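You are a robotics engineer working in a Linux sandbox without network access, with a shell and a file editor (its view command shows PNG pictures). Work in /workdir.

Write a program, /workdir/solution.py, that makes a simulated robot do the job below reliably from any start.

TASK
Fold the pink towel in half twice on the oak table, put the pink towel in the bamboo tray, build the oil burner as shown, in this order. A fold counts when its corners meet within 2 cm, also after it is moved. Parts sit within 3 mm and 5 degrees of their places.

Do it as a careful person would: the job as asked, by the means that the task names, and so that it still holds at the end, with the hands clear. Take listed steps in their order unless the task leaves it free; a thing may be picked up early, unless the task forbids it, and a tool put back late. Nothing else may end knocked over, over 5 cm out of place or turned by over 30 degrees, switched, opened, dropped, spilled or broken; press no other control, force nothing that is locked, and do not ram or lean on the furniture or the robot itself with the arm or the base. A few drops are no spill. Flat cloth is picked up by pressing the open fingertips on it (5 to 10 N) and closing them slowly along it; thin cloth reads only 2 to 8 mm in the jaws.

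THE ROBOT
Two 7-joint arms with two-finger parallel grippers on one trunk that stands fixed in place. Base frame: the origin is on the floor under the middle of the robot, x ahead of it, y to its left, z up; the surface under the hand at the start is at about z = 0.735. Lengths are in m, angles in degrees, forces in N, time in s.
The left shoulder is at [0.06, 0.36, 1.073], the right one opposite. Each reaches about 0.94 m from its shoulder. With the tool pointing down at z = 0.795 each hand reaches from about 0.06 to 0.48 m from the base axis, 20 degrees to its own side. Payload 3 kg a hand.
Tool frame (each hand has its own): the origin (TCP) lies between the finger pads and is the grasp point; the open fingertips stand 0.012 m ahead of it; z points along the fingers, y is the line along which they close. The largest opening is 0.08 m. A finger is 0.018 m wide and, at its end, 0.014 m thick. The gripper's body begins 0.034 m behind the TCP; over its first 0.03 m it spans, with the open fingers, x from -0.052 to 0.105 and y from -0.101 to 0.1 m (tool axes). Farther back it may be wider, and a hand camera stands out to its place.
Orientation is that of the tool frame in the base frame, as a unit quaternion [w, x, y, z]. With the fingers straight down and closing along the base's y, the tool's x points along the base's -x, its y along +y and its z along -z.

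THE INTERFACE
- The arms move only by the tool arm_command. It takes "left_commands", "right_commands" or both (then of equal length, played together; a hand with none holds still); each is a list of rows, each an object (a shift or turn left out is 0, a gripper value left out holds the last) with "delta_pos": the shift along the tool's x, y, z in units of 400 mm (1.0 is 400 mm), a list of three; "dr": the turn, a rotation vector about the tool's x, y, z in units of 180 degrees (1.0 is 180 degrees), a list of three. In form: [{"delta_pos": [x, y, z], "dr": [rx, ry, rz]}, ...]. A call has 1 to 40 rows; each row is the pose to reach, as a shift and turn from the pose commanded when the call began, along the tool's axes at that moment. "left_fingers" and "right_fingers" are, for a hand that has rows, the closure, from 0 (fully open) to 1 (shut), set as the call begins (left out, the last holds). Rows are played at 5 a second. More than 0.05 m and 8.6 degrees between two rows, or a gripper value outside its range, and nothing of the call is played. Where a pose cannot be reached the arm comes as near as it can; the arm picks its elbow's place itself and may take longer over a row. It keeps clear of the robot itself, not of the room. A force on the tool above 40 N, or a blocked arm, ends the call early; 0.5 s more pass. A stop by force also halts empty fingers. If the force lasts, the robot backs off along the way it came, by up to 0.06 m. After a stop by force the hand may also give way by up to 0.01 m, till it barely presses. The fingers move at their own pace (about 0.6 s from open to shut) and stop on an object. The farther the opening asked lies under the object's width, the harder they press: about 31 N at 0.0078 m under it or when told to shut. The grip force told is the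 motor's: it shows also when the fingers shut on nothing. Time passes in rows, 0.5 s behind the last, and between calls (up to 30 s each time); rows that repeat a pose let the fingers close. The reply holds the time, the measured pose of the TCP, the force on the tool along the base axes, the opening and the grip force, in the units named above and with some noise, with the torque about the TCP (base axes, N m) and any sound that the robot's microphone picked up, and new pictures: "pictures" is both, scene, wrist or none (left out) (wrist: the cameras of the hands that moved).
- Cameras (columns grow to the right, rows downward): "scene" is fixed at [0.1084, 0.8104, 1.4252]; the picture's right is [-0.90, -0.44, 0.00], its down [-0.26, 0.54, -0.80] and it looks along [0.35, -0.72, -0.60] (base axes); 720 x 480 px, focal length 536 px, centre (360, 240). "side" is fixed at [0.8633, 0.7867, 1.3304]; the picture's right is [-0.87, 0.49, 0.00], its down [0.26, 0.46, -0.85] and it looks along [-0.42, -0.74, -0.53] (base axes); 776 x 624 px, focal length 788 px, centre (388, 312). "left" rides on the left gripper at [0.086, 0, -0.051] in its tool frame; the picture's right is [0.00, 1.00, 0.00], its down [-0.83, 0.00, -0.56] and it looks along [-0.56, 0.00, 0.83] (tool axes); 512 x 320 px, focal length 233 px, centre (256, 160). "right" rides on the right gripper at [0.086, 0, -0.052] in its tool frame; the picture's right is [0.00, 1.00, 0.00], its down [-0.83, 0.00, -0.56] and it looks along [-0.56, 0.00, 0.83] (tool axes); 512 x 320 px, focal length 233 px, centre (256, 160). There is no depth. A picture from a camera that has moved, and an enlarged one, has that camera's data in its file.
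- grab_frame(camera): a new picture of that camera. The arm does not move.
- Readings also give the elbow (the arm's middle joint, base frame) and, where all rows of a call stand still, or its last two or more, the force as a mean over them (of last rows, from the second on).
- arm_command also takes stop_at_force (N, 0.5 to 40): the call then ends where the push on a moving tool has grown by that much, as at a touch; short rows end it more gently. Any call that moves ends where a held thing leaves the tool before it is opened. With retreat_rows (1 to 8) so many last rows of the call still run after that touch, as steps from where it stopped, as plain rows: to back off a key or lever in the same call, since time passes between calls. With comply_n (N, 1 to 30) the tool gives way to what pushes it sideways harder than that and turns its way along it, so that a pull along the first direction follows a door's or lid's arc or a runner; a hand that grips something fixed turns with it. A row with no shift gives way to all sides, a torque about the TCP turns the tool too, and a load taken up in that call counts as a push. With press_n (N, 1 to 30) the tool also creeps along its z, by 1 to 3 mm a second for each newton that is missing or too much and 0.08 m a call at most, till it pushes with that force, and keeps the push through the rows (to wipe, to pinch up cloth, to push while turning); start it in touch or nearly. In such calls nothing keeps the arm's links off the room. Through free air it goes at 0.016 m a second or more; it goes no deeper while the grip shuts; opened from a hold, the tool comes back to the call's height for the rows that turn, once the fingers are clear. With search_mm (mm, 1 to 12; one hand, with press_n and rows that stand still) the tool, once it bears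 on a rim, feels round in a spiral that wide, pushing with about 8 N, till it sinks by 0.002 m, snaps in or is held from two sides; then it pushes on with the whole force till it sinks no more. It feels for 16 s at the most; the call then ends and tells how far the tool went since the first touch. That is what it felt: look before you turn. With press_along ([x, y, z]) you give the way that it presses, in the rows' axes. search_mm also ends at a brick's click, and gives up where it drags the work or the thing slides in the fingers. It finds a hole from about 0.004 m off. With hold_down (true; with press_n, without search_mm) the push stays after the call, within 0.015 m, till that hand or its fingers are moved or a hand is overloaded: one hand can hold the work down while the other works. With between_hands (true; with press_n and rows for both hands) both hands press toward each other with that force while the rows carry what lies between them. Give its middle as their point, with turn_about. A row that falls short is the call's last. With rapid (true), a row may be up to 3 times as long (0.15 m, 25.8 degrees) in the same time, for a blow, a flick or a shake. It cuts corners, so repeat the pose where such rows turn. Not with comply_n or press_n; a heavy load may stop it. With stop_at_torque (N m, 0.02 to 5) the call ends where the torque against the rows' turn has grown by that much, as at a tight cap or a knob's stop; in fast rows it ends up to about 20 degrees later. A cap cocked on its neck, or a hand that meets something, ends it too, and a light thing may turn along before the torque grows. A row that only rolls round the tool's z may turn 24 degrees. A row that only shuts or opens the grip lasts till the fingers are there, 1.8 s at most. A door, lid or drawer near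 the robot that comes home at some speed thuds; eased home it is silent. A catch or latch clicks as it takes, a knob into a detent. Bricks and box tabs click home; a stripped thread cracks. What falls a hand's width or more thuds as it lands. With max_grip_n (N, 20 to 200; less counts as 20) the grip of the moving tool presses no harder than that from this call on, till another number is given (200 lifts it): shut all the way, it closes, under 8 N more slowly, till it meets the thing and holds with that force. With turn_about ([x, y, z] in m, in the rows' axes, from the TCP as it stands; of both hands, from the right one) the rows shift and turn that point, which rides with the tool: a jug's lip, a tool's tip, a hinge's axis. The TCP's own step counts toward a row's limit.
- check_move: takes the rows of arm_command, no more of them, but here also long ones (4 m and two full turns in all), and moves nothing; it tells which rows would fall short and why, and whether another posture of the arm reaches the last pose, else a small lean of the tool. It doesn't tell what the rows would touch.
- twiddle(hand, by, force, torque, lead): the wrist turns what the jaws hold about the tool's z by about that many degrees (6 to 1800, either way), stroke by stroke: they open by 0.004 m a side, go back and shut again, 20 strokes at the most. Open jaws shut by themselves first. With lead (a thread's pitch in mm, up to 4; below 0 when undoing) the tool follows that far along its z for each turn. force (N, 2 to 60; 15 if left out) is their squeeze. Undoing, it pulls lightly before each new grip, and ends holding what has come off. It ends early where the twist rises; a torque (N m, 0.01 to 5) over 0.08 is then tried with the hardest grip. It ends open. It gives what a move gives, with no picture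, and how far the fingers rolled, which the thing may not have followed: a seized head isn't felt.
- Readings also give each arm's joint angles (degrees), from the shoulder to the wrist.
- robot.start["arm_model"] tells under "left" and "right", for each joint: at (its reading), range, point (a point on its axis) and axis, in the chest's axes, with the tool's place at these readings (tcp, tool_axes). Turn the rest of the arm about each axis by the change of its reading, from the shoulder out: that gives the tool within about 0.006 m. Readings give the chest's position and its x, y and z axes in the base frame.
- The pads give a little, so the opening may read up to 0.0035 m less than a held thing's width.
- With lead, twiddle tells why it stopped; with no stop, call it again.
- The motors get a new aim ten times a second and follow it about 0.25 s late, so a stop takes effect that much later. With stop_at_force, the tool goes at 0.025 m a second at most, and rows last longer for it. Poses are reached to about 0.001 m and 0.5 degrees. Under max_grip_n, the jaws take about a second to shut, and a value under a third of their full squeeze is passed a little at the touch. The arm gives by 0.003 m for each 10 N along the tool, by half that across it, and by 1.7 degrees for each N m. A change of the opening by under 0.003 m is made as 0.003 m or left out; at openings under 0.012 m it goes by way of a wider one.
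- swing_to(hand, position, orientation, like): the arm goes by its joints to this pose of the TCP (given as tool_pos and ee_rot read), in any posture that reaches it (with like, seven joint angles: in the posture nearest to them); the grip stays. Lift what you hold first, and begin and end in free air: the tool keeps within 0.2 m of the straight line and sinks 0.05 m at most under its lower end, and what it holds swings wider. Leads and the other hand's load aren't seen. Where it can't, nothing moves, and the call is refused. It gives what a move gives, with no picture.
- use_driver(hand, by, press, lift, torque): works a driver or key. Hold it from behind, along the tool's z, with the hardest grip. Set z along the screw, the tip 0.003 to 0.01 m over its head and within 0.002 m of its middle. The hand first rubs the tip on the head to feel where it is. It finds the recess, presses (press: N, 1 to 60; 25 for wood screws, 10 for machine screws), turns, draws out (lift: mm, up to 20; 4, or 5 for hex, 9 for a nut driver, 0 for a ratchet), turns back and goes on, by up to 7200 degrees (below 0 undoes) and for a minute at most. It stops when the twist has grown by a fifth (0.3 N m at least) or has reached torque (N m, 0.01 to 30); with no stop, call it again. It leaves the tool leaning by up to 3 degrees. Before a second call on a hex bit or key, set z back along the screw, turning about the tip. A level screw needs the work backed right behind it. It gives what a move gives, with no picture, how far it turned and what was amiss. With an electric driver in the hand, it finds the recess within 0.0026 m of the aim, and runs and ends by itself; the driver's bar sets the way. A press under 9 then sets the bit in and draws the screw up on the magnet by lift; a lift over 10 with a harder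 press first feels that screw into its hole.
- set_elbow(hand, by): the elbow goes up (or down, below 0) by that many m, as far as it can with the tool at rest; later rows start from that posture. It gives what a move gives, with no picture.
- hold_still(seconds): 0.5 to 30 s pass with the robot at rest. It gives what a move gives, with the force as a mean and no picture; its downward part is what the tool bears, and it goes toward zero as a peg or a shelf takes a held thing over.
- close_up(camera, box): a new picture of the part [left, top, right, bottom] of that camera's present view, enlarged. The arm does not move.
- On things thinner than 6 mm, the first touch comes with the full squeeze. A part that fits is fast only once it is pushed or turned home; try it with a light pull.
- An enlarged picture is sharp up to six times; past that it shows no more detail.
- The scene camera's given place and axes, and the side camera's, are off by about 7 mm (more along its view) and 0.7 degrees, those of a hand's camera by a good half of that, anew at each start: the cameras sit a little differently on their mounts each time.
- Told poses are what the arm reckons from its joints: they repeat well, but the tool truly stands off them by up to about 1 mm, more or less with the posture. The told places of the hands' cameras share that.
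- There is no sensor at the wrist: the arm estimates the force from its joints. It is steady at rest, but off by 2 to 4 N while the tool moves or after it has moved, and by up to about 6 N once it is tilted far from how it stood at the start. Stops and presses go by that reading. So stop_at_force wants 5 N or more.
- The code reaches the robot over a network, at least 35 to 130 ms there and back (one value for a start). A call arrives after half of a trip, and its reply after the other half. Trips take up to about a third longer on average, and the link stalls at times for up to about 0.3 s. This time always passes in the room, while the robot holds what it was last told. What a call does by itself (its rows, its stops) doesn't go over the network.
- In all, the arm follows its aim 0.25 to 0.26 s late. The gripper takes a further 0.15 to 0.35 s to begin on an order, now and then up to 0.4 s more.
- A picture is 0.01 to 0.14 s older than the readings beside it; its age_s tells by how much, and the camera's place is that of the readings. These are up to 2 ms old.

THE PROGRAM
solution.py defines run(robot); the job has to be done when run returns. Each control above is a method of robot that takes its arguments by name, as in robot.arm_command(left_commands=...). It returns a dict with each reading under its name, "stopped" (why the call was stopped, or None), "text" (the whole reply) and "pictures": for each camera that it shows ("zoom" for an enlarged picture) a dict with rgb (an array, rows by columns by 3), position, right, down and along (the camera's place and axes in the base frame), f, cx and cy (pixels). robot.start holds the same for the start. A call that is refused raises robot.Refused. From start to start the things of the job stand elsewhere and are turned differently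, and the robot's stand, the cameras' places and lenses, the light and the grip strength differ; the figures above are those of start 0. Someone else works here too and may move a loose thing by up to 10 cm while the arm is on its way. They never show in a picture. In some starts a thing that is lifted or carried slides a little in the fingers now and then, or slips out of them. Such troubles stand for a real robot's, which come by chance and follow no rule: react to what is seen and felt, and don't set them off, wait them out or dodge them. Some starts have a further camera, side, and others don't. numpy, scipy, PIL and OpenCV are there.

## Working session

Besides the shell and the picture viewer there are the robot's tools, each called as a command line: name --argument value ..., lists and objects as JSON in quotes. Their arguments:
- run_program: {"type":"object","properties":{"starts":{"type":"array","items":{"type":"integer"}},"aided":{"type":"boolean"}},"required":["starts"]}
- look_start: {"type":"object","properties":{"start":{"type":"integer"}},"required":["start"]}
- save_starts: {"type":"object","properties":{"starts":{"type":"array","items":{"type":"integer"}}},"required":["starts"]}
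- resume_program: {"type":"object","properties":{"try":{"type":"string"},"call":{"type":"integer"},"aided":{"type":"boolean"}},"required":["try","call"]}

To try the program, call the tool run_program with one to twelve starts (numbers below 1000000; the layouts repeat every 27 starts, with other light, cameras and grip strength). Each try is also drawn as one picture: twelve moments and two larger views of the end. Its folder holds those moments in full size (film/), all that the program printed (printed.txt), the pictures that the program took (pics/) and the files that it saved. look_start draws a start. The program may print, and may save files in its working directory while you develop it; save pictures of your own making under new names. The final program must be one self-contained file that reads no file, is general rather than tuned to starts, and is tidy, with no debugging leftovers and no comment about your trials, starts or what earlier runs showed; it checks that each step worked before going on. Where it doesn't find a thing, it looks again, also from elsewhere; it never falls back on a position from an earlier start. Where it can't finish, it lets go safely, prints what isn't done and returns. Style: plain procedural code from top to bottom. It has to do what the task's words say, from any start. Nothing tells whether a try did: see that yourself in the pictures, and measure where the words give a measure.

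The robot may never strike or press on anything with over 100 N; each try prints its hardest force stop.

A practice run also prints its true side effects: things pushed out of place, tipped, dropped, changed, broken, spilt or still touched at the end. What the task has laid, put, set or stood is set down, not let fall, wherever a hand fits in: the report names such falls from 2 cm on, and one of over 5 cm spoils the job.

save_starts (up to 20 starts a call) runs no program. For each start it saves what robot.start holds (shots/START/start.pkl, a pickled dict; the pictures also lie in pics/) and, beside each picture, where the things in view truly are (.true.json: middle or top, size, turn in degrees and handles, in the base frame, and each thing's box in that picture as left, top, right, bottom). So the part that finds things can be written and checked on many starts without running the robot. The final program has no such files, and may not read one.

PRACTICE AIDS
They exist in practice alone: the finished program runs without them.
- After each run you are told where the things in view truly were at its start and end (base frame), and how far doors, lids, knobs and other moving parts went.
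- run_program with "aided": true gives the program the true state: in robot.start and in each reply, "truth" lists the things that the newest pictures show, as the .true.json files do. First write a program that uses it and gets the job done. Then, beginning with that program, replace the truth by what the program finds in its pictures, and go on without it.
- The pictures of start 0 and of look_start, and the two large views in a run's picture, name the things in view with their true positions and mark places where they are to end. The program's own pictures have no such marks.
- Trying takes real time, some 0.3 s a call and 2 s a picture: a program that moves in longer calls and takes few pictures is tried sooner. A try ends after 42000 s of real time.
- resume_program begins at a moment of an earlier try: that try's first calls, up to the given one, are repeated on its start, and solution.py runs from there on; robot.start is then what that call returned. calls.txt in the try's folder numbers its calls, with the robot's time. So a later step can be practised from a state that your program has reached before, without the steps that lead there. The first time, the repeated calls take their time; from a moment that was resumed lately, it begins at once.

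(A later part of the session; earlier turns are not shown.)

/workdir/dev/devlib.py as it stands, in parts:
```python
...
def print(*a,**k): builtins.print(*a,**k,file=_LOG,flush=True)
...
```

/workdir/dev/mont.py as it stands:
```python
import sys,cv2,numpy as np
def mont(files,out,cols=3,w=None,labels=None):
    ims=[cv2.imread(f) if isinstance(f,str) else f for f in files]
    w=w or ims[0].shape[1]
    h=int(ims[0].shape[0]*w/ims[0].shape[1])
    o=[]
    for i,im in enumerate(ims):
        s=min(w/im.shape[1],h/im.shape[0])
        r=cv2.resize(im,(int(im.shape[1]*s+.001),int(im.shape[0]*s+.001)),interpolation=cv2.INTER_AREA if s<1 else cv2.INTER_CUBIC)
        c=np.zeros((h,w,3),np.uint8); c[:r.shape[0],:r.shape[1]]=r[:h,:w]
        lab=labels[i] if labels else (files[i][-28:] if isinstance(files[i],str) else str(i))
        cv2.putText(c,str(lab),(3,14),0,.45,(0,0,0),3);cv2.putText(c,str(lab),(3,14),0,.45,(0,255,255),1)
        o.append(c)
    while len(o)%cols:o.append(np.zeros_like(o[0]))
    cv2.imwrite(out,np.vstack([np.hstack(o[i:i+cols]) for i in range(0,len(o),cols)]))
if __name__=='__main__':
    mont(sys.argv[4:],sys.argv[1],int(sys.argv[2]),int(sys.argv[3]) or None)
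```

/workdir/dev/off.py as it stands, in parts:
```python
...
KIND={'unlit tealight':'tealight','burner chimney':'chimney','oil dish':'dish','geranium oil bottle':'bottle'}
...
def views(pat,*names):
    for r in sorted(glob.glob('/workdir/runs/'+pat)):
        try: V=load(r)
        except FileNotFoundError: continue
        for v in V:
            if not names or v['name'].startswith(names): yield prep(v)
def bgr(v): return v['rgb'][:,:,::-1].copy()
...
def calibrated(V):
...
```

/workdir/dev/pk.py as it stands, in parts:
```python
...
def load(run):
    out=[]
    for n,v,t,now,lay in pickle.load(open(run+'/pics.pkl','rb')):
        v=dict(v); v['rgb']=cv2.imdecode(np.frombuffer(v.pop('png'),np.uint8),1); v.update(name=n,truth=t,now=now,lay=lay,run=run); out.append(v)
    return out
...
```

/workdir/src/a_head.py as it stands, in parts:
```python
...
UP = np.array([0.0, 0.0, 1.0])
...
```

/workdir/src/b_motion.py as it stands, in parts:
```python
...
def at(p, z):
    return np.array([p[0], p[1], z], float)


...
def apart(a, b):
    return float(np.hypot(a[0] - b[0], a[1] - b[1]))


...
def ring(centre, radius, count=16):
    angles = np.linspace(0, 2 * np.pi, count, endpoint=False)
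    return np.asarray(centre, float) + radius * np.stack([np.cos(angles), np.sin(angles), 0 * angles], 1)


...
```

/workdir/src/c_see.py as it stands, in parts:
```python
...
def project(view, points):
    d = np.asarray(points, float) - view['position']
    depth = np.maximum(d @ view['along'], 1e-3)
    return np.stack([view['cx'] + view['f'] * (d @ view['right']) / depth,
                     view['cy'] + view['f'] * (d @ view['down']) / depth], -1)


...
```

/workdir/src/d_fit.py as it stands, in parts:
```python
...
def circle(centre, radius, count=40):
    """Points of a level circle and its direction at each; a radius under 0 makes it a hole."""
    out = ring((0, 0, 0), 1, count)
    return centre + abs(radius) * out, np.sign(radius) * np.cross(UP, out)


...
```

```bash
cd /workdir && for f in dev/x2.py dev/x4.py dev/off.py dev/pk.py dev/t5.py dev/t6.py dev/calls.py dev/lg.sh; do echo "=== $f"; cat $f; done; head -c 1500 dev/layouts.py
```

```text
=== dev/x2.py
def job(robot):
    begin(robot,2); b=world['bamboo']; f=world['front']; y0=b[1]+.155; yc=y0+.197; xe=f+.025
    l,r,far=0,1,{0:3,1:2}
    P={h:pose(h) for h in HANDS}; w=apart(P['left'][0],P['right'][0])/2; RR={'left':down(-90),'right':down(90)}
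    def both(x,w,z): return {h:(np.array([x,yc+SIDE[h]*w,z]),RR[h]) for h in HANDS}
    move({h:(at(P[h][0],.79),P[h][1]) for h in HANDS},both(xe+.1,w,.95),both(xe+.1,w,1.06),both(xe-.02,w,1.05),step=.035,rest=3)
    move(both(xe+.015,w,1.015),both(xe+.181,w,.875),step=.025); c=tow('half','right')
    A,B=c[far[l]],c[far[r]]; e=unit(at(A-B,0)); nn=np.array([-e[1],e[0],0]); RR={h:down(facing(h,nn,-90*SIDE[h])) for h in HANDS}
    def near_edge(s,z): return {h:(at((A+B)/2+SIDE[h]*w*e-nn*s,z),RR[h]) for h in HANDS}
    move(near_edge(.13,.862),near_edge(.08,.815),near_edge(.03,.772),step=.02); grab('left','down'); rel('down','right')
    move(near_edge(.022,.77),near_edge(.015,.768),step=.008,openings={h:.032 for h in HANDS}); grab('left','open'); rel('open','right')
    move(near_edge(-.03,.772),step=.012); grab('left','swept'); rel('swept','right'); move(near_edge(-.04,.84)); park('left')
    look('right',np.array([xe+.07,yc,TABLE]),.3,'fold1'); c=tow('fold1'); print('  F1',mm1((c[l]-c[far[l]])[:2]),mm1((c[r]-c[far[r]])[:2]))
    A=(c[r]+c[far[r]])/2; B=(c[l]+c[far[l]])/2; e=unit(at(A-B,0)); nn=np.array([e[1],-e[0],0]); D=.07; R0=down(facing('right',e,0))
    pinch({'right':(A-D*nn,e,R0)},opening=.044,lean=8,out=.007,z=.742); c=tow(f'held','right'); G=pose('right')[0]
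    def to_end(s,z): return {'right':(at(B-D*nn+e*s,z),R0)}
    move({'right':(at(G-.005*e,.785),R0)},to_end(.30,.86),to_end(.19,.915),step=.025); tow('top','right')
    move(to_end(.11,.85),to_end(.045,.782),step=.02); tow('down2','right')
    move(to_end(.035,.78),to_end(.015,.778),to_end(-.03,.782),to_end(-.04,.84),step=.015,openings={'right':.04})
    look('right',np.array([xe+.09,yc+.1,TABLE]),.25,'fold2'); c=rel('fold2',ref=3)
    q=state['quad']; q=q[np.argsort(q[:,1])[:2]]; U=q.mean(0); h='right'; R=down(facing(h,nn,90)); print('U',mm(U))
    travel({'left':(np.array([U[0],U[1]+.3,.90]),down(-90,-25))},.9,{'left':.08})
    ridge(h,U-.035*e,R); rel('pinched','left',3); grab(h,'pinched'); G=pose(h)[0]; R=down(90)
    move({h:(G+UP*.015,R)},{h:(np.array([b[0],b[1]+.19,.79]),R)},step=.015); rel('near','left',3)
    travel({'left':(np.array([b[0],b[1]+.4,.90]),down(-90,-25))},.9,{'left':.08})
    move({h:(np.array([b[0],b[1]+.15,.81]),R)},{h:(np.array([b[0],b[1]+.05,.805]),R)},step=.015); rel('over','left',3)
    move({h:(np.array([b[0],b[1]-.075,.785]),R)},step=.015); rel('in','left',3); stay([h],4,press_n=5)
    for g in (.035,.05,.065,.08): stay([h],1,{h:g},press_n=5)
    rel('opened','left',3); move({h:(at(pose(h)[0],.86),R)},step=.02); park('left'); look(h,b,.3,'end'); rel('end',ref=3)
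=== dev/x4.py
def job(robot):
    begin(robot,2); b=world['bamboo']; f=world['front']; h='right'
    c=rel('start',h,2); K=np.array([c[:,0].min(),c[:,1].min(),0]); d=heading(-135-2)
    R=down(43); p=K-.028*d
    travel({'left':(np.array([.42,.05,.90]),down(-90,-25))},.9,{'left':.08})
    travel({h:(at(p,.80),R)},.86,{h:.08}); grab(h,'above'); move({h:(at(p,.752),R)},step=.005,stop_at_force=8); stay([h],4,press_n=4); print(mm(pose(h)[0])); grab(h,'down')
    for g in (.065,.05,.035,0):
        stay([h],1,{h:g},press_n=4); rel(f'gap {mm1([gap(h)])} z {mm(pose(h)[0][2:])}',h)
    G=pose(h)[0]
    move({h:(at(G,.795),R)},step=.01); rel('up','left'); grab(h,'up')
    move({h:(np.array([.42,-.30,.805]),down(70))},{h:(np.array([.48,-.37,.805]),down(115))},step=.015); rel('over','left'); grab(h,'over')
    move({h:(np.array([.55,-.43,.80]),down(135))},{h:(np.array([.63,-.48,.775]),down(135))},step=.015); rel('in','left'); grab(h,'in')
    stay([h],1,{h:.08}); rel('opened',h); move({h:(at(pose(h)[0],.86),pose(h)[1])},step=.02); park('left'); look(h,b,.3,'end'); rel('end')
=== dev/off.py
# offline access to the solution's parts
import sys,glob; sys.path.insert(0,'/workdir/dev')
from pk import load
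from mont import mont
from layouts import LAYOUTS
for f in sorted(glob.glob('/workdir/src/[a-e]_*.py')): exec(compile(open(f).read(),f,'exec'))
def mm(v): return ','.join(f'{x*1000:.0f}' for x in v)
def mm1(v): return ','.join(f'{x*1000:.1f}' for x in v)
KIND={'unlit tealight':'tealight','burner chimney':'chimney','oil dish':'dish','geranium oil bottle':'bottle'}
def prep(v):
    h=v['hand']; state['now']=v['now']
    if 'tool' not in v: v['tool']=pose(h); v['gap']=gap(h)
    for k in('position','right','down','along'): v[k]=np.array(v[k],float)
    L=LAYOUTS[v['lay']['n']]; b=[t for t in L if t['name']=='bamboo tray'][0]; b=np.array(b.get('top') or b['centre'])
    world.update(bamboo=b,front=b[0]-.2,middle=b[1]+.345); return v
def views(pat,*names):
    for r in sorted(glob.glob('/workdir/runs/'+pat)):
        try: V=load(r)
        except FileNotFoundError: continue
        for v in V:
            if not names or v['name'].startswith(names): yield prep(v)
def bgr(v): return v['rgb'][:,:,::-1].copy()
def draw(im,v,P,col=(255,0,0),closed=True):
    cv2.polylines(im,[((project(v,P)-.5)*16).round().astype(np.int32)],closed,col,1,cv2.LINE_AA,4)
def label(im,v,P,s,col=(255,0,0)):
    u,w=project(v,P); cv2.circle(im,(int(u),int(w)),3,col,1); cv2.putText(im,s,(int(u)+4,int(w)),0,.4,col)
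def tag(v): return v['run'].split('/')[-1].replace('_start','/')+' '+v['name']

def true_of(v,name):
    return [t for t in LAYOUTS[v['lay']['n']] if t['name']==name]
_M={}
def calibrated(V):
    out=[]
    for v in V:
        k=(v['run'],v['hand'])
        if k not in _M:
            m,q=fit_mount(v,v['gap']); _M[k]=m
            if q<.6: print('weak mount',k,q)
        out.append(mounted(v,v['tool'],_M[k]))
    return out
=== dev/pk.py
import pickle,glob,cv2,numpy as np,sys
sys.path.insert(0,'/workdir/dev')
from mont import mont
def load(run):
    out=[]
    for n,v,t,now,lay in pickle.load(open(run+'/pics.pkl','rb')):
        v=dict(v); v['rgb']=cv2.imdecode(np.frombuffer(v.pop('png'),np.uint8),1); v.update(name=n,truth=t,now=now,lay=lay,run=run); out.append(v)
    return out
if __name__=='__main__':
    # pk.py glob cols width names(comma) [from to]
    V=[v for r in sorted(glob.glob('/workdir/runs/'+sys.argv[1])) for v in load(r) if any(v['name'].startswith(k) for k in sys.argv[4].split(','))]
    if len(sys.argv)>5: V=V[int(sys.argv[5]):int(sys.argv[6])]
    mont([v['rgb'][:,:,::-1].copy() for v in V],'/workdir/tmp/a.png',int(sys.argv[2]),int(sys.argv[3]),labels=[v['run'].split('start')[1]+' '+v['name'] for v in V]); print(len(V))
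=== dev/t5.py
import sys,pickle,time,warnings; sys.path.insert(0,'/workdir/dev'); warnings.simplefilter('ignore')
from off import *
E=[]
def dark_spots(S,z):
    maps=from_above(S,(.5,.3,.2),z); seen=np.isfinite(maps)
    L=ndimage.gaussian_filter(np.log(np.where(seen,maps,0)+30),(0,1.5,1.5)); disc=cv2.getStructuringElement(cv2.MORPH_ELLIPSE,(19,19))
    spots=np.array([cv2.morphologyEx(l,cv2.MORPH_BLACKHAT,disc) for l in L]); spots[~ndimage.minimum_filter(seen,(0,13,13))]=np.nan
    return np.nan_to_num(np.nanmin(spots,0))*(np.isfinite(spots).sum(0)>1)
for s in range(12):
    V=list(views(f'017_start{s}')); f,m=world['front'],world['middle']; b=world['bamboo']
    V=calibrated(V); T=[t for v in V for t in v['truth']]; g=lambda n:[t for t in T if t['name']==n][0]
    for v in V:
        if v['name'].startswith(('after tea','after chim')):
            t=[t for t in v['truth'] if t['name']=='burner base'][0]; x,q=fit_edges(channel(v,(-1.3,2,0)),lambda x:edge_normals(v,*base_edges(at(x,.753),x[2])),[*t['centre'][:2],t['yaw']],(6,4,3,2,2),finger_mask(v))
            E.append((v['tool'][1].T@at(x[:2]-t['centre'][:2],0))[:2]*1000)
    S=[v for v in V if v['name']=='survey']; world.clear(); t0=time.time()
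    p,_,q=find_shape(S,(1,0,0),TABLE,table_edges); world.update(front=p[0],middle=p[1]); o=f'{s} table {mm(p[:2]-[f,m])} {q:.2f}'
    p,y,q=find_shape(S,(-.7,0,1),TABLE,lambda yaw:line(.21*heading(yaw+90),-.21*heading(yaw+90),60),np.arange(-24,25,1.5))
    try: t=g('oil burner leaflet'); o+=f" leaflet {mm(p[:2]-(t['centre']-.0965*heading(t['yaw']+90))[:2])} {y-t['yaw']-90:.0f} {q:.2f}"
    except IndexError: o+=f' leaflet? {mm(p)} {q:.2f}'
    world['leaflet']=(p,y)
    p,y,q=find_shape(S,(.3,.4,.3),TABLE+.02,bamboo_edges,np.arange(-9,10,3)); o+=f' bamboo {mm(p[:2]-b[:2])} {y} {q:.2f}'
    S=[v for v in V if v['name']=='parts']
    for name,w,z,sh in(('unlit tealight',(0,0,1),.753,circle(ORIGIN,.019)),('oil dish',(0,0,1),.758,circle(ORIGIN,.029)),('burner chimney',(-1.3,2,0),.805,joined(circle(ORIGIN,.029),circle(ORIGIN,-.024))),('geranium oil bottle',(-1,0,0),.792,None)):
        sc=match(from_above(S,w,z),lambda y:sh)[0] if sh else dark_spots(S,z); G=table_map(z); sc[~on_table(G)]=-1; o+=' | '+name.split()[-1][:3]
        TT=[t for t in true_of(V[0],name)]
        if not sh: sc[np.linalg.norm((G-true_of(V[0],'burner chimney')[0]['centre'])[...,:2],axis=2)<.04]=-1
        for k in range(len(TT)+1):
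            i=np.unravel_index(np.argmax(sc),sc.shape); o+=f' {sc[i]:.2f}({min(apart(G[i],t["centre"]) for t in TT)*1000:.0f})'; sc[np.linalg.norm(G-G[i],axis=2)<.025]=-1
    print(o)
print(np.mean(E,0),np.std(E,0))
=== dev/t6.py
import sys,pickle,time,warnings; sys.path.insert(0,'/workdir/dev'); warnings.simplefilter('ignore')
from off import *
def amber(view):
    r,g,b=cv2.split(cv2.GaussianBlur(view['rgb'].astype(np.float32),(0,0),.6))
    return np.clip(np.minimum((r-1.45*g)/(r+20)*6,(g-1.1*b)/(r+20)*12),0,1)*on_table(locate(view,pixel_grid(view),TABLE),-.008)
ims=[]
for s in range(12):
    V=calibrated(list(views(f'017_start{s}','parts'))); G=table_map(0)
    A=[np.where(hidden_mask(v),np.nan,amber(v)) for v in V]
    lv=np.array([seen_mean(np.array([ndimage.maximum_filter(ndimage.gaussian_filter(sample(a,project(v,table_map(z))),1.5,truncate=2),5) for a,v in zip(A,V)])) for z in(.745,.758,.772)]).mean(0)
    cap=match(from_above(V,(-1,0,0),.798),lambda y:circle(ORIGIN,.01))[0]
    TT=true_of(V[0],'geranium oil bottle'); o=f'{s}'
    for sc in (lv.copy(),np.sqrt(lv)*np.maximum(cap,0)):
        sc[~on_table(G)]=-1; o+=' | '
        for k in range(4):
            i=np.unravel_index(np.argmax(sc),sc.shape); o+=f' {sc[i]:.2f}({min(apart(G[i],t["centre"][:2]) for t in TT)*1000:.0f})'; sc[np.linalg.norm(G-G[i],axis=2)<.035]=-1
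    print(o)
    if s in(1,3,9,10): ims+=[bgr(V[0]),cv2.cvtColor((amber(V[0])*255).astype(np.uint8),cv2.COLOR_GRAY2BGR),cv2.cvtColor((amber(V[3])*255).astype(np.uint8),cv2.COLOR_GRAY2BGR)]
mont(ims,'tmp/a.png',3,400)
=== dev/calls.py
import sys; sys.path.insert(0,'/workdir/dev')
from pk import load
r='/workdir/runs/'+sys.argv[1]
C=[l.split() for l in open(r+'/calls.txt') if 'grab_frame' in l or 'close_up' in l]
V=load(r); C=C[-len(V):]
print(' '.join(f"{v['name']}@{c[0]}" for v,c in zip(V,C)))
=== dev/lg.sh
#!/bin/bash
cd /workdir; for d in $(ls -d runs/* | tail -${1:-1}); do echo $d; cat $(find $d -name log.txt) | sed 's/; the commanded pose.*//; s/stopped in row//' | cut -c1-${2:-190}; done
LAYOUTS={0: [{'name': 'pink towel', 'centre': [0.484, -0.147, 0.753], 'own_corners': [[0.47, -0.075, 0.738], [0.367, -0.191, 0.738], [0.59, -0.236, 0.739], [0.556, -0.022, 0.741]]}, {'name': 'bamboo tray', 'top': [0.445, -0.435, 0.74], 'yaw': -90.0}, {'name': 'burner base', 'centre': [0.614, 0.238, 0.746], 'yaw': -92.0, 'foot_top_z': [0.739, 0.753]}, {'name': 'unlit tealight', 'centre': [0.39, 0.401, 0.743], 'yaw': -6.0, 'foot_top_z': [0.735, 0.751]}, {'name': 'burner chimney', 'centre': [0.358, -0.028, 0.769], 'yaw': 52.0, 'foot_top_z': [0.735, 0.803]}, {'name': 'oil dish', 'centre': [0.312, 0.264, 0.745], 'yaw': 124.0, 'foot_top_z': [0.735, 0.756]}, {'name': 'geranium oil bottle', 'centre': [0.543, 0.287, 0.769], 'yaw': 17.0, 'foot_top_z': [0.739, 0.8]}, {'name': 'geranium oil bottle', 'centre': [0.442, 0.479, 0.765], 'yaw': 49.0, 'foot_top_z': [0.735, 0.796]}, {'name': 'oil burner leaflet', 'centre': [0.792, -0.172, 0.868], 'yaw': -92.0, 'foot_top_z': [0.735, 1.0]}, {'name': 'burner parts tray', 'centre': [0.536, 0.251, 0.739], 'yaw': -92.0, 'foot_top_z': [0.735, 0.744]}], 1: [{'name':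 'pink towel', 'centre': [0.536, 0.004, 0.754], 'own_corners': [[0.547, 0.069, 0.738], [0.411, -0.007, 0.738], [0.619, -0.118, 0.739], [0.653, 0.107, 0.739]]}, {'name': 'bamboo tray', 'top': [0.445, -0.335, 0.74], 'yaw': -90.0}, {'name': 'burner base', 'centre': [0.513, 0.345, 0.746], 'yaw': -90.0, 'foot_top_z': [0.739, 0.753]}, {'name': 'unlit tealight', 'centre': [0.645, 0.399, 0.743], 'yaw
```

View /workdir/start0/pics/000_scene.png

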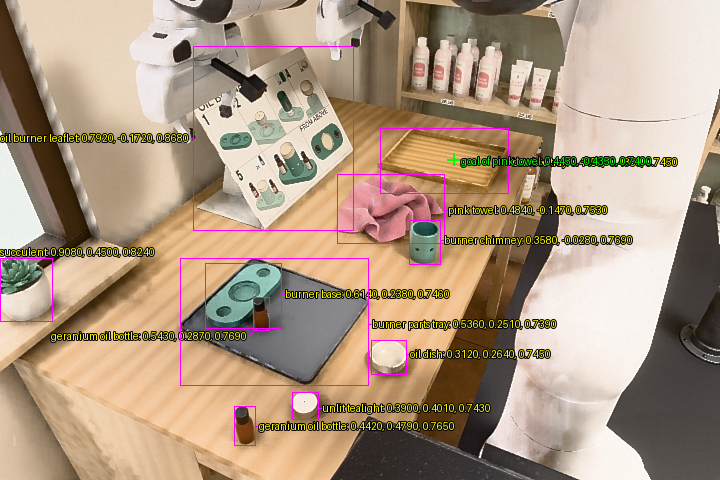

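```bash
cd /workdir && python3 dev/pk.py '017_start[34]' 5 380 pre,held,over,after 0 20; python3 - <<'E'
import json
print(json.dumps(json.load(open('/workdir/start0/pics/000_scene.true.json')) if __import__('os').path.exists('/workdir/start0/pics/000_scene.true.json') else json.load(open('/workdir/shots/0/pics/000_scene.true.json')))[:3500])
E
```

```text
20
{"time_s": 0.0, "things": [{"name": "pink towel", "centre": [0.484, -0.147, 0.753], "corners": [[0.367, -0.191, 0.738], [0.563, -0.272, 0.746], [0.556, -0.022, 0.741], [0.454, -0.023, 0.743]], "top_z": 0.799, "own_corners": [[0.47, -0.075, 0.738], [0.367, -0.191, 0.738], [0.59, -0.236, 0.739], [0.556, -0.022, 0.741]], "lies_open": 0.35, "box": [337, 174, 444, 243]}, {"name": "oak table", "top": [0.585, -0.09, 0.735], "size": [1.2, 0.68], "yaw": -90.0}, {"name": "bamboo tray", "top": [0.445, -0.435, 0.74], "size": [0.214, 0.268], "yaw": -90.0}, {"name": "burner base", "centre": [0.614, 0.238, 0.746], "size": [0.17, 0.08, 0.014], "yaw": -92.0, "tilt": 0, "foot_top_z": [0.739, 0.753], "box": [205, 263, 281, 328]}, {"name": "unlit tealight", "centre": [0.39, 0.401, 0.743], "size": [0.038, 0.038, 0.016], "yaw": -6.0, "tilt": 0, "foot_top_z": [0.735, 0.751], "box": [292, 392, 318, 419]}, {"name": "burner chimney", "centre": [0.358, -0.028, 0.769], "size": [0.058, 0.058, 0.068], "yaw": 52.0, "tilt": 0, "foot_top_z": [0.735, 0.803], "box": [409, 220, 440, 264]}, {"name": "oil dish", "centre": [0.312, 0.264, 0.745], "size": [0.058, 0.058, 0.021], "yaw": 124.0, "tilt": 0, "foot_top_z": [0.735, 0.756], "box": [371, 340, 406, 374]}, {"name": "geranium oil bottle", "centre": [0.543, 0.287, 0.769], "size": [0.025, 0.025, 0.061], "yaw": 17.0, "tilt": 0, "foot_top_z": [0.739, 0.8], "box": [253, 297, 269, 330]}, {"name": "geranium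 oil bottle", "centre": [0.442, 0.479, 0.765], "size": [0.025, 0.025, 0.061], "yaw": 49.0, "tilt": 0, "foot_top_z": [0.735, 0.796], "box": [234, 406, 255, 445]}, {"name": "oil burner leaflet", "centre": [0.792, -0.172, 0.868], "size": [0.42, 0.193, 0.265], "yaw": -92.0, "tilt": 0, "foot_top_z": [0.735, 1.0], "box": [193, 46, 353, 230]}, {"name": "burner parts tray", "centre": [0.536, 0.251, 0.739], "size": [0.22, 0.27, 0.009], "yaw": -92.0, "tilt": 0, "foot_top_z": [0.735, 0.744], "box": [180, 258, 368, 385]}, {"name": "bamboo tray", "centre": [0.445, -0.435, 0.745], "size": [0.23, 0.284, 0.02], "yaw": -90.0, "tilt": 0, "foot_top_z": [0.735, 0.755], "box": [380, 128, 508, 193]}, {"name": "succulent", "centre": [0.908, 0.45, 0.824], "size": [0.084, 0.084, 0.105], "yaw": -90.0, "tilt": 0, "foot_top_z": [0.772, 0.877], "box": [0, 258, 52, 321]}]}
```

View /workdir/tmp/a.png

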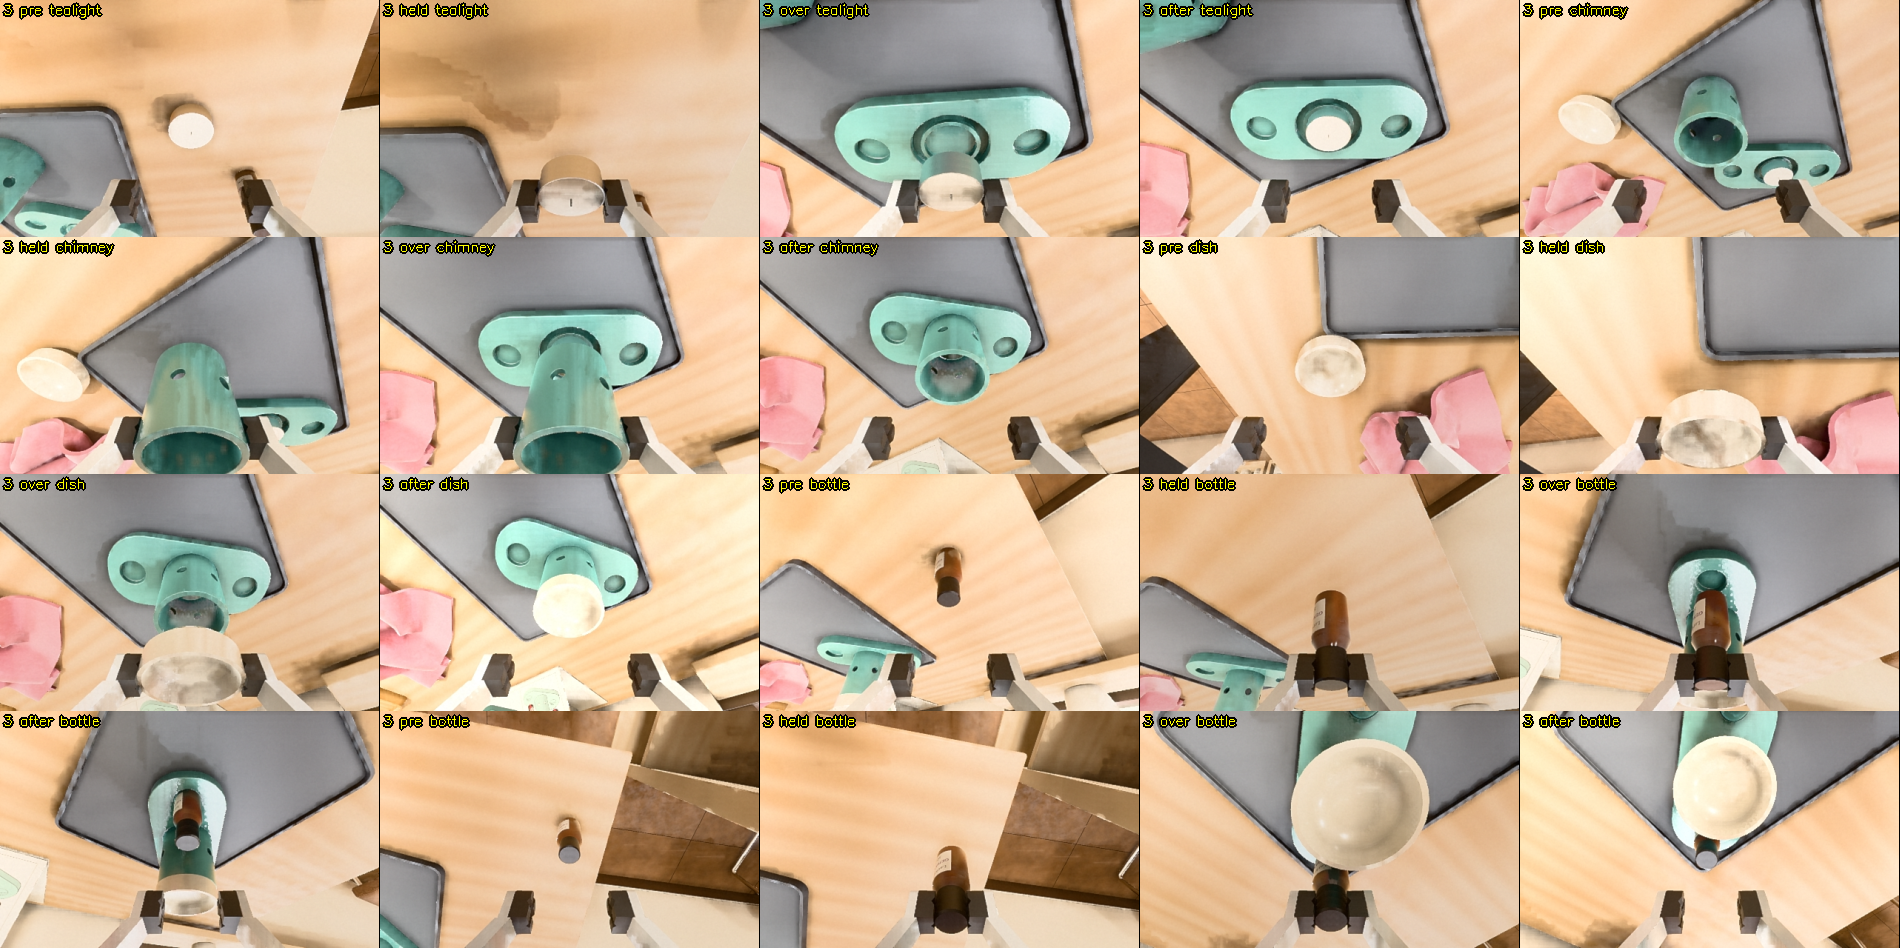

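```bash
cd /workdir && for s in 0 1 2 3 4 5 6 7 8 9 10 11; do echo "== $s"; cat $(find runs/017_start$s -name log.txt) | grep -E "pitch|gap|LOST|MOVED|\[" | sed 's/offset [^ ]* //; s/yaws.*//; s/force [0-9.]*//' | tr '\n' ' ' | sed 's/  */ /g' | cut -c1-900; echo; done
```

```text
== 0
tealight pitch 0 gap 36.4,36.4 rel -1,1,-9 1 over: rel -1,0,-9 0 gap 36.4 [48.1] the left tool went since the first touch: [-0.0052, 0.0013, 0.0] chimney pitch 0 gap 57.7,57.7 rel 0,-0,-24 0 over: rel 0,-0,-24 0 gap 57.7 [83.8] the left tool went since the first touch: [0.0018, 0.0049, -0.0002] dish pitch 20 gap 55.6,55.6 rel -1,1,-9 0 over: rel -1,0,-9 0 gap 55.6 [119.1] the left tool went since the first touch: [0.0036, -0.0036, 0.0003] bottle pitch 20 gap 18.2,18.2 rel 1,0,-27 0 over: rel -0,1,-26 0 gap 18.2 [158.2] the left tool went since the first touch: [-0.0058, -0.0004, -0.0003] bottle pitch -10 gap 18.2,18.2 rel -0,0,-26 1 over: rel 0,0,-26 1 gap 18.2 [194.0] the left tool went since the first touch: [-0.0051, 0.001, -0.0001] 

== 1
tealight pitch 0 gap 36.7,37.4 rel -0,1,-10 0 over: rel 0,-0,-11 0 gap 36.4 [44.3] the left tool went since the first touch: [-0.0047, 0.003, -0.0001] chimney pitch 10 gap 58.0,58.0 rel 0,-0,-24 1 over: rel 0,-0,-24 0 gap 58.0 [77.2] the left tool went since the first touch: [0.0024, 0.0048, -0.0002] dish pitch 0 gap 56.7,56.7 rel 1,-0,-8 1 over: rel 1,-0,-8 0 gap 56.7 [111.5] the left tool went since the first touch: [-0.0049, 0.0012, 0.0] bottle pitch 20 gap 18.2,18.2 rel 1,0,-27 1 over: rel 1,1,-27 1 gap 18.2 [143.1] the left tool went since the first touch: [-0.0057, 0.0026, -0.0038] bottle pitch 20 gap 18.2,18.2 rel -1,-0,-26 2 over: rel 0,-1,-27 1 gap 18.2 [177.2] the left tool went since the first touch: [-0.0043, 0.0027, -0.0001] 

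== 2
tealight pitch 20 gap 36.6,36.6 rel 0,0,-10 1 over: rel 1,-1,-10 0 gap 36.6 [47.4] the left tool went since the first touch: [0.0029, 0.0046, 0.0002] chimney pitch -10 gap 57.7,57.7 rel 0,-0,-24 0 over: rel 0,-0,-23 0 gap 57.7 [67.3] the left tool went since the first touch: [0.0004, 0.0017, -0.0057] stopped in row 3 (left hand): it sank and bears again, or is held from two sides dish pitch 0 gap 55.9,55.9 rel -0,-0,-8 1 over: rel -0,1,-8 0 gap 55.9 [101.1] the left tool went since the first touch: [-0.0001, 0.0057, -0.0002] bottle pitch 20 gap 18.1,18.1 rel -1,1,-26 0 over: rel 0,0,-27 1 gap 18.1 [135.2] the left tool went since the first touch: [-0.0011, -0.0054, -0.0036] bottle pitch -10 gap 18.1,18.1 rel -1,0,-27 0 over: rel 1,1,-27 0 gap 18.1 [170.1] the left tool went since the first touch: [-0.0055, 0.0015, -0.0012] 

== 3
tealight pitch 0 gap 36.7,36.7 rel -0,-1,-11 1 over: rel -1,0,-13 0 gap 36.4 [44.0] the left tool went since the first touch: [-0.0053, 0.0023, -0.002] chimney pitch 0 gap 58.0,58.0 rel -0,-0,-24 1 over: rel 0,-1,-24 0 gap 58.0 [76.9] the left tool went since the first touch: [0.0036, 0.0047, -0.0003] dish pitch 0 gap 56.2,56.2 rel 1,-0,-7 2 over: rel 0,-1,-7 2 gap 56.2 [112.6] the left tool went since the first touch: [-0.0047, 0.0023, 0.0] bottle pitch -10 gap 18.4,18.4 rel -1,0,-26 0 over: rel -1,-1,-26 0 gap 18.4 [146.3] the left tool went since the first touch: [-0.0056, -0.0003, -0.0012] bottle pitch 10 gap 18.4,18.4 rel 1,-1,-26 1 over: rel 0,-1,-27 0 gap 18.4 [180.3] the left tool went since the first touch: [-0.0046, 0.0024, -0.0013] 

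== 4
tealight pitch 10 gap 36.7,36.7 rel 1,-0,-10 0 over: rel 0,0,-9 0 gap 36.7 [44.8] the left tool went since the first touch: [-0.0043, 0.0039, -0.0004] chimney pitch 0 gap 58.0,58.0 rel -0,1,-24 0 over: rel -0,-0,-24 0 gap 58.0 [78.5] the left tool went since the first touch: [-0.0042, 0.0022, -0.0001] dish pitch 0 gap 56.9,55.9 rel -2,1,-8 2 over: rel -0,2,-9 2 gap 55.9 [113.3] the left tool went since the first touch: [0.0028, 0.0054, 0.0] bottle pitch 10 gap 18.1,18.2 rel 0,-1,-27 0 over: rel -1,0,-28 0 gap 18.2 [148.5] the left tool went since the first touch: [-0.0031, 0.0046, -0.0007] bottle pitch 20 gap 18.2,18.2 rel -1,0,-26 1 over: rel -0,-0,-28 0 gap 18.2 [185.2] the left tool went since the first touch: [-0.0059, 0.0, -0.0007] 

== 5
tealight pitch 20 gap 36.7,36.7 rel -2,1,-10 1 over: rel -2,0,-10 0 gap 36.7 [44.3] the left tool went since the first touch: [-0.001, 0.0052, -0.0002] chimney pitch 10 gap 57.9,57.9 rel -1,0,-24 0 over: rel -1,-0,-24 0 gap 57.9 [79.3] the left tool went since the first touch: [0.0024, 0.0053, -0.0004] dish pitch 0 gap 56.5,56.5 rel -0,-1,-9 1 over: rel -0,0,-16 1 gap 55.8 [112.7] the left tool went since the first touch: [-0.0049, -0.0027, -0.002] bottle pitch 20 gap 18.1,18.1 rel 1,0,-28 1 over: rel -0,1,-28 0 gap 18.1 [135.9] the left tool went since the first touch: [-0.0019, -0.0033, -0.0061] stopped in row 3 (left hand): it sank and bears again, or is held from two sides bottle pitch -10 gap 18.3,18.3 rel -0,-1,-27 1 over: rel -0,-1,-27 1 gap 18.3 [169.3] the left tool went since the first touch: [0.0003, -0.0057, -0.0054] 

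== 6
tealight pitch 0 gap 36.7,36.7 rel -0,-0,-10 0 over: rel 0,0,-10 0 gap 36.4 [48.9] the left tool went since the first touch: [0.0018, 0.0055, 0.0] chimney pitch 0 gap 57.7,58.1 rel 2,4,-55 0 [61.5] stopped in row 1 (left hand): the held thing left the tool LOST ['561,439,769 tilt 0 foot 0.735'] dish pitch 10 gap 56.0,56.0 rel -0,-0,-8 0 over: rel -0,0,-10 2 gap 55.6 [102.7] the left tool went since the first touch: [0.0026, 0.005, -0.0007] bottle pitch 0 gap 18.2,18.2 rel 0,0,-27 0 over: rel -0,0,-27 0 gap 18.2 [136.7] the left tool went since the first touch: [-0.005, 0.0025, -0.0002] bottle pitch 0 gap 18.2,18.2 rel 0,-1,-26 2 over: rel -0,-1,-27 2 gap 18.2 [172.4] the left tool went since the first touch: [-0.0045, 0.0027, -0.0009] 

== 7
 [2.4] head pan, tilt: [1.5, 54.7] [4.3] head pan, tilt: [1.5, 54.7] [7.3] head pan, tilt: [1.5, 54.7] [9.5] head pan, tilt: [1.5, 54.7] [11.3] head pan, tilt: [1.5, 54.7] [13.6] head pan, tilt: [1.5, 54.7] [15.4] head pan, tilt: [1.5, 54.7] tealight pitch 0 [18.9] head pan, tilt: [1.5, 54.7] [20.9] head pan, tilt: [1.5, 54.7] [22.9] head pan, tilt: [1.5, 54.7] [23.9] head pan, tilt: [1.5, 54.7] gap 36.6,36.6 rel -0,1,-10 0 [27.1] head pan, tilt: [1.5, 54.7] over: rel -0,-0,-10 0 gap 36.6 [28.2] head pan, tilt: [1.5, 54.7] [46.7] the left tool went since the first touch: [-0.0046, 0.003, -0.0005] head pan, tilt: [1.5, 54.7] [48.1] head pan, tilt: [1.5, 54.7] [49.6] head pan, tilt: [1.5, 54.7] chimney pitch 0 [53.3] head pan, tilt: [1.5, 54.7] [55.3] head pan, tilt: [1.5, 54.7] [57.0] head pan, tilt: [1.5, 54.7] [58.3] head pan, tilt: [1.5, 54.7] gap 57.7,57.7 rel -0,-0,-24 0 [61.7] head 

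== 8
tealight pitch 0 MOVED 409,235,747 tilt 0 foot 0.739 MOVED 391,237,747 tilt 0 foot 0.739 gap 36.3,36.3 rel -1,0,-14 2 over: rel 0,1,-14 1 gap 36.3 [54.4] the left tool went since the first touch: [-0.0045, 0.0012, -0.0025] chimney pitch 0 gap 58.0,58.0 rel 0,1,-23 0 over: rel 0,-0,-23 0 gap 58.0 [89.2] the left tool went since the first touch: [0.0025, 0.0046, -0.0002] dish pitch 0 gap 57.5,57.5 rel -0,1,-8 0 over: rel 0,0,-8 0 gap 57.5 [124.9] the left tool went since the first touch: [0.0027, 0.0045, 0.0004] bottle pitch 20 gap 18.1,18.1 rel -1,1,-27 0 over: rel 0,1,-28 0 gap 18.1 [159.8] the left tool went since the first touch: [-0.0007, 0.0056, -0.0002] bottle pitch 20 gap 18.1,18.1 rel -1,0,-26 1 over: rel 0,-0,-26 1 gap 18.1 [196.9] the left tool went since the first touch: [0.0024, 0.0052, 0.0] 

== 9
tealight pitch 0 gap 36.7,36.7 rel -0,-1,-10 1 over: rel 1,1,-10 0 gap 36.7 [47.6] the left tool went since the first touch: [-0.0049, 0.0026, 0.0001] chimney pitch 0 gap 58.0,58.0 rel 1,0,-24 0 over: rel 1,0,-24 0 gap 58.0 [81.3] the left tool went since the first touch: [-0.0047, 0.0032, -0.0002] dish pitch 0 gap 57.1,57.1 rel -1,0,-8 0 over: rel -1,1,-9 0 gap 57.1 [117.0] the left tool went since the first touch: [-0.0053, 0.0013, -0.0001] bottle pitch 20 gap 18.3,18.3 rel 1,0,-26 1 over: rel 0,-0,-27 1 gap 18.3 [151.3] the left tool went since the first touch: [-0.005, -0.0012, -0.0006] bottle pitch 20 gap 18.3,18.3 rel -0,1,-26 1 over: rel -1,-0,-27 0 gap 18.3 [186.6] the left tool went since the first touch: [0.0019, -0.0047, -0.0013] 

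== 10
tealight pitch 0 gap 36.5,36.5 rel -0,-1,-10 0 over: rel 0,0,-9 0 gap 36.5 [45.5] the left tool went since the first touch: [-0.0021, 0.0053, -0.0015] chimney pitch 0 gap 57.9,57.9 rel -0,-0,-23 0 over: rel 0,-0,-23 0 gap 57.9 [79.2] the left tool went since the first touch: [0.0022, 0.0052, -0.0002] dish pitch 0 gap 57.0,57.0 rel -0,0,-9 0 over: rel -1,0,-8 0 gap 57.0 [113.8] the left tool went since the first touch: [0.0025, 0.0052, 0.0003] bottle pitch 20 gap 18.2,18.2 rel 0,-0,-27 1 over: rel -1,-1,-26 1 gap 18.2 [148.3] the left tool went since the first touch: [-0.0054, 0.0011, -0.0004] bottle pitch 20 MOVED 431,433,769 tilt 0 foot 0.739 gap 18.2,18.2 rel 0,-1,-27 0 over: rel 1,0,-27 1 gap 18.2 [185.9] the left tool went since the first touch: [-0.0044, -0.0033, -0.0006] 

== 11
tealight pitch 10 gap 36.6,36.6 rel 0,0,-10 0 over: rel 0,0,-10 0 gap 36.6 [43.5] the left tool went since the first touch: [-0.0026, 0.0054, -0.0008] chimney pitch 10 gap 58.1,58.1 rel -0,0,-24 0 over: rel -0,1,-24 0 gap 58.1 [76.7] the left tool went since the first touch: [0.0029, 0.0047, -0.0001] dish pitch 20 gap 55.9,55.9 rel 0,0,-9 0 over: rel 0,1,-8 0 gap 55.9 [110.8] the left tool went since the first touch: [0.0004, -0.0047, -0.0001] bottle pitch -10 gap 18.1,18.1 rel 1,-0,-27 0 over: rel -1,-0,-27 0 gap 18.1 [142.5] the left tool went since the first touch: [-0.0053, 0.0017, -0.0041] bottle pitch 20 gap 18.1,18.1 rel 0,0,-26 1 over: rel -0,1,-27 1 gap 18.1 [175.4] the left tool went since the first touch: [-0.0058, 0.0034, -0.0034] 
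```

```bash
cd /workdir && cat $(find runs/017_start7 -name log.txt) | grep -v "^  \[[0-9.]*\] head pan" | tail -12 | cut -c1-200; grep -h -E "left the tool|LOST" $(find runs/0* -name log.txt) | cut -c1-150; ls runs/017_start7 runs/017_start7/*/ | head -30; cat runs/017_start7/printed.txt | head
```

```text
  gap 55.9,55.9 force 19.5 rel -1,-1,-7 1
  over: rel -1,0,-9 0 gap 55.9
  [115.5] the left tool went since the first touch: [0.0028, -0.0036, -0.0002] head pan, tilt: [1.5, 54.7]
  search dz 2.5,-3.5,-1.0 Fz 4.7 dt 18.5
  => 514,351,818 tilt 0 foot 0.808 off 3,- base 513,351,746 -107.0
offset 0.2,1.0 bottle pitch 20 yaws -40 -90 clear 31,16
  gap 18.1,18.1 force 20.0 rel -1,0,-27 1
  over: rel 0,-0,-27 1 gap 18.1
  [149.5] the left tool went since the first touch: [0.0024, 0.0049, -0.0001] head pan, tilt: [1.5, 54.7]
  search dz 2.3,4.5,2.1 Fz 8.7 dt 18.2
  => 498,300,777 tilt 0 foot 0.747 off 3,6 base 517,356,746 -109.0
offset -0.3,1.0 no plan {'kind': 'bottle', 'foot': array([0.261, 0.362, 0.735])}
STOP stopped in row 3 (right hand): the held thing left the tool; the commanded pose is now the measured one
STOP stopped in row 1 (right hand): the held thing left the tool; the commanded pose is now the measured one
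  [61.5] stopped in row 1 (left hand): the held thing left the tool
  LOST ['561,439,769 tilt 0 foot 0.735']
  [35.5] stopped in row 2 (right hand): the held thing left the tool
  [38.8] stopped in row 3 (left hand): the held thing left the tool
runs/017_start7:
calls.txt
film
film.png
log.txt
pics
pics.pkl
printed.txt
solution.py

runs/017_start7/film/:
00_0s.png
01_7s.png
02_19s.png
03_24s.png
04_53s.png
05_58s.png
06_88s.png
07_93s.png
08_122s.png
09_130s.png
10_159s.png
11_159s.png

runs/017_start7/pics/:
000_left.json
000_left.png
000_right.json
000_right.png
000_scene.json
```

```bash
cd /workdir && cat > dev/t7.py <<'E'
import sys,pickle,time,warnings; sys.path.insert(0,'/workdir/dev'); warnings.simplefilter('ignore')
from off import *
ims=[]
for s in (0,1,3,8):
    V=calibrated(list(views(f'017_start{s}')))
    for k,prof in (('bottle',[(.0125,0),(.0125,.038),(.01,.046),(.01,.061)]),('dish',[(.023,0),(.029,.0075),(.029,.021)])):
        v=[v for v in V if v['name']=='held '+k][0]; t=min([t for t in v['truth'] if KIND.get(t['name'])==k],key=lambda t:apart(t['centre'],v['tool'][0])); f=at(t['centre'],t['foot_top_z'][0])
        c=project(v,f+UP*.02).astype(int); im=cv2.resize(bgr(v),None,fx=3,fy=3,interpolation=cv2.INTER_CUBIC); w=dict(v,f=v['f']*3,cx=v['cx']*3,cy=v['cy']*3)
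        for r,z in prof:
            for p in project(w,ring(f+UP*z,r,30)): cv2.circle(im,tuple(p.astype(int)),1,(255,0,0),-1)
        ims.append(im[400:960,488:1048])
mont(ims,'tmp/a.png',4,400)
E
python3 dev/t7.py
```

```text
(no output)
```

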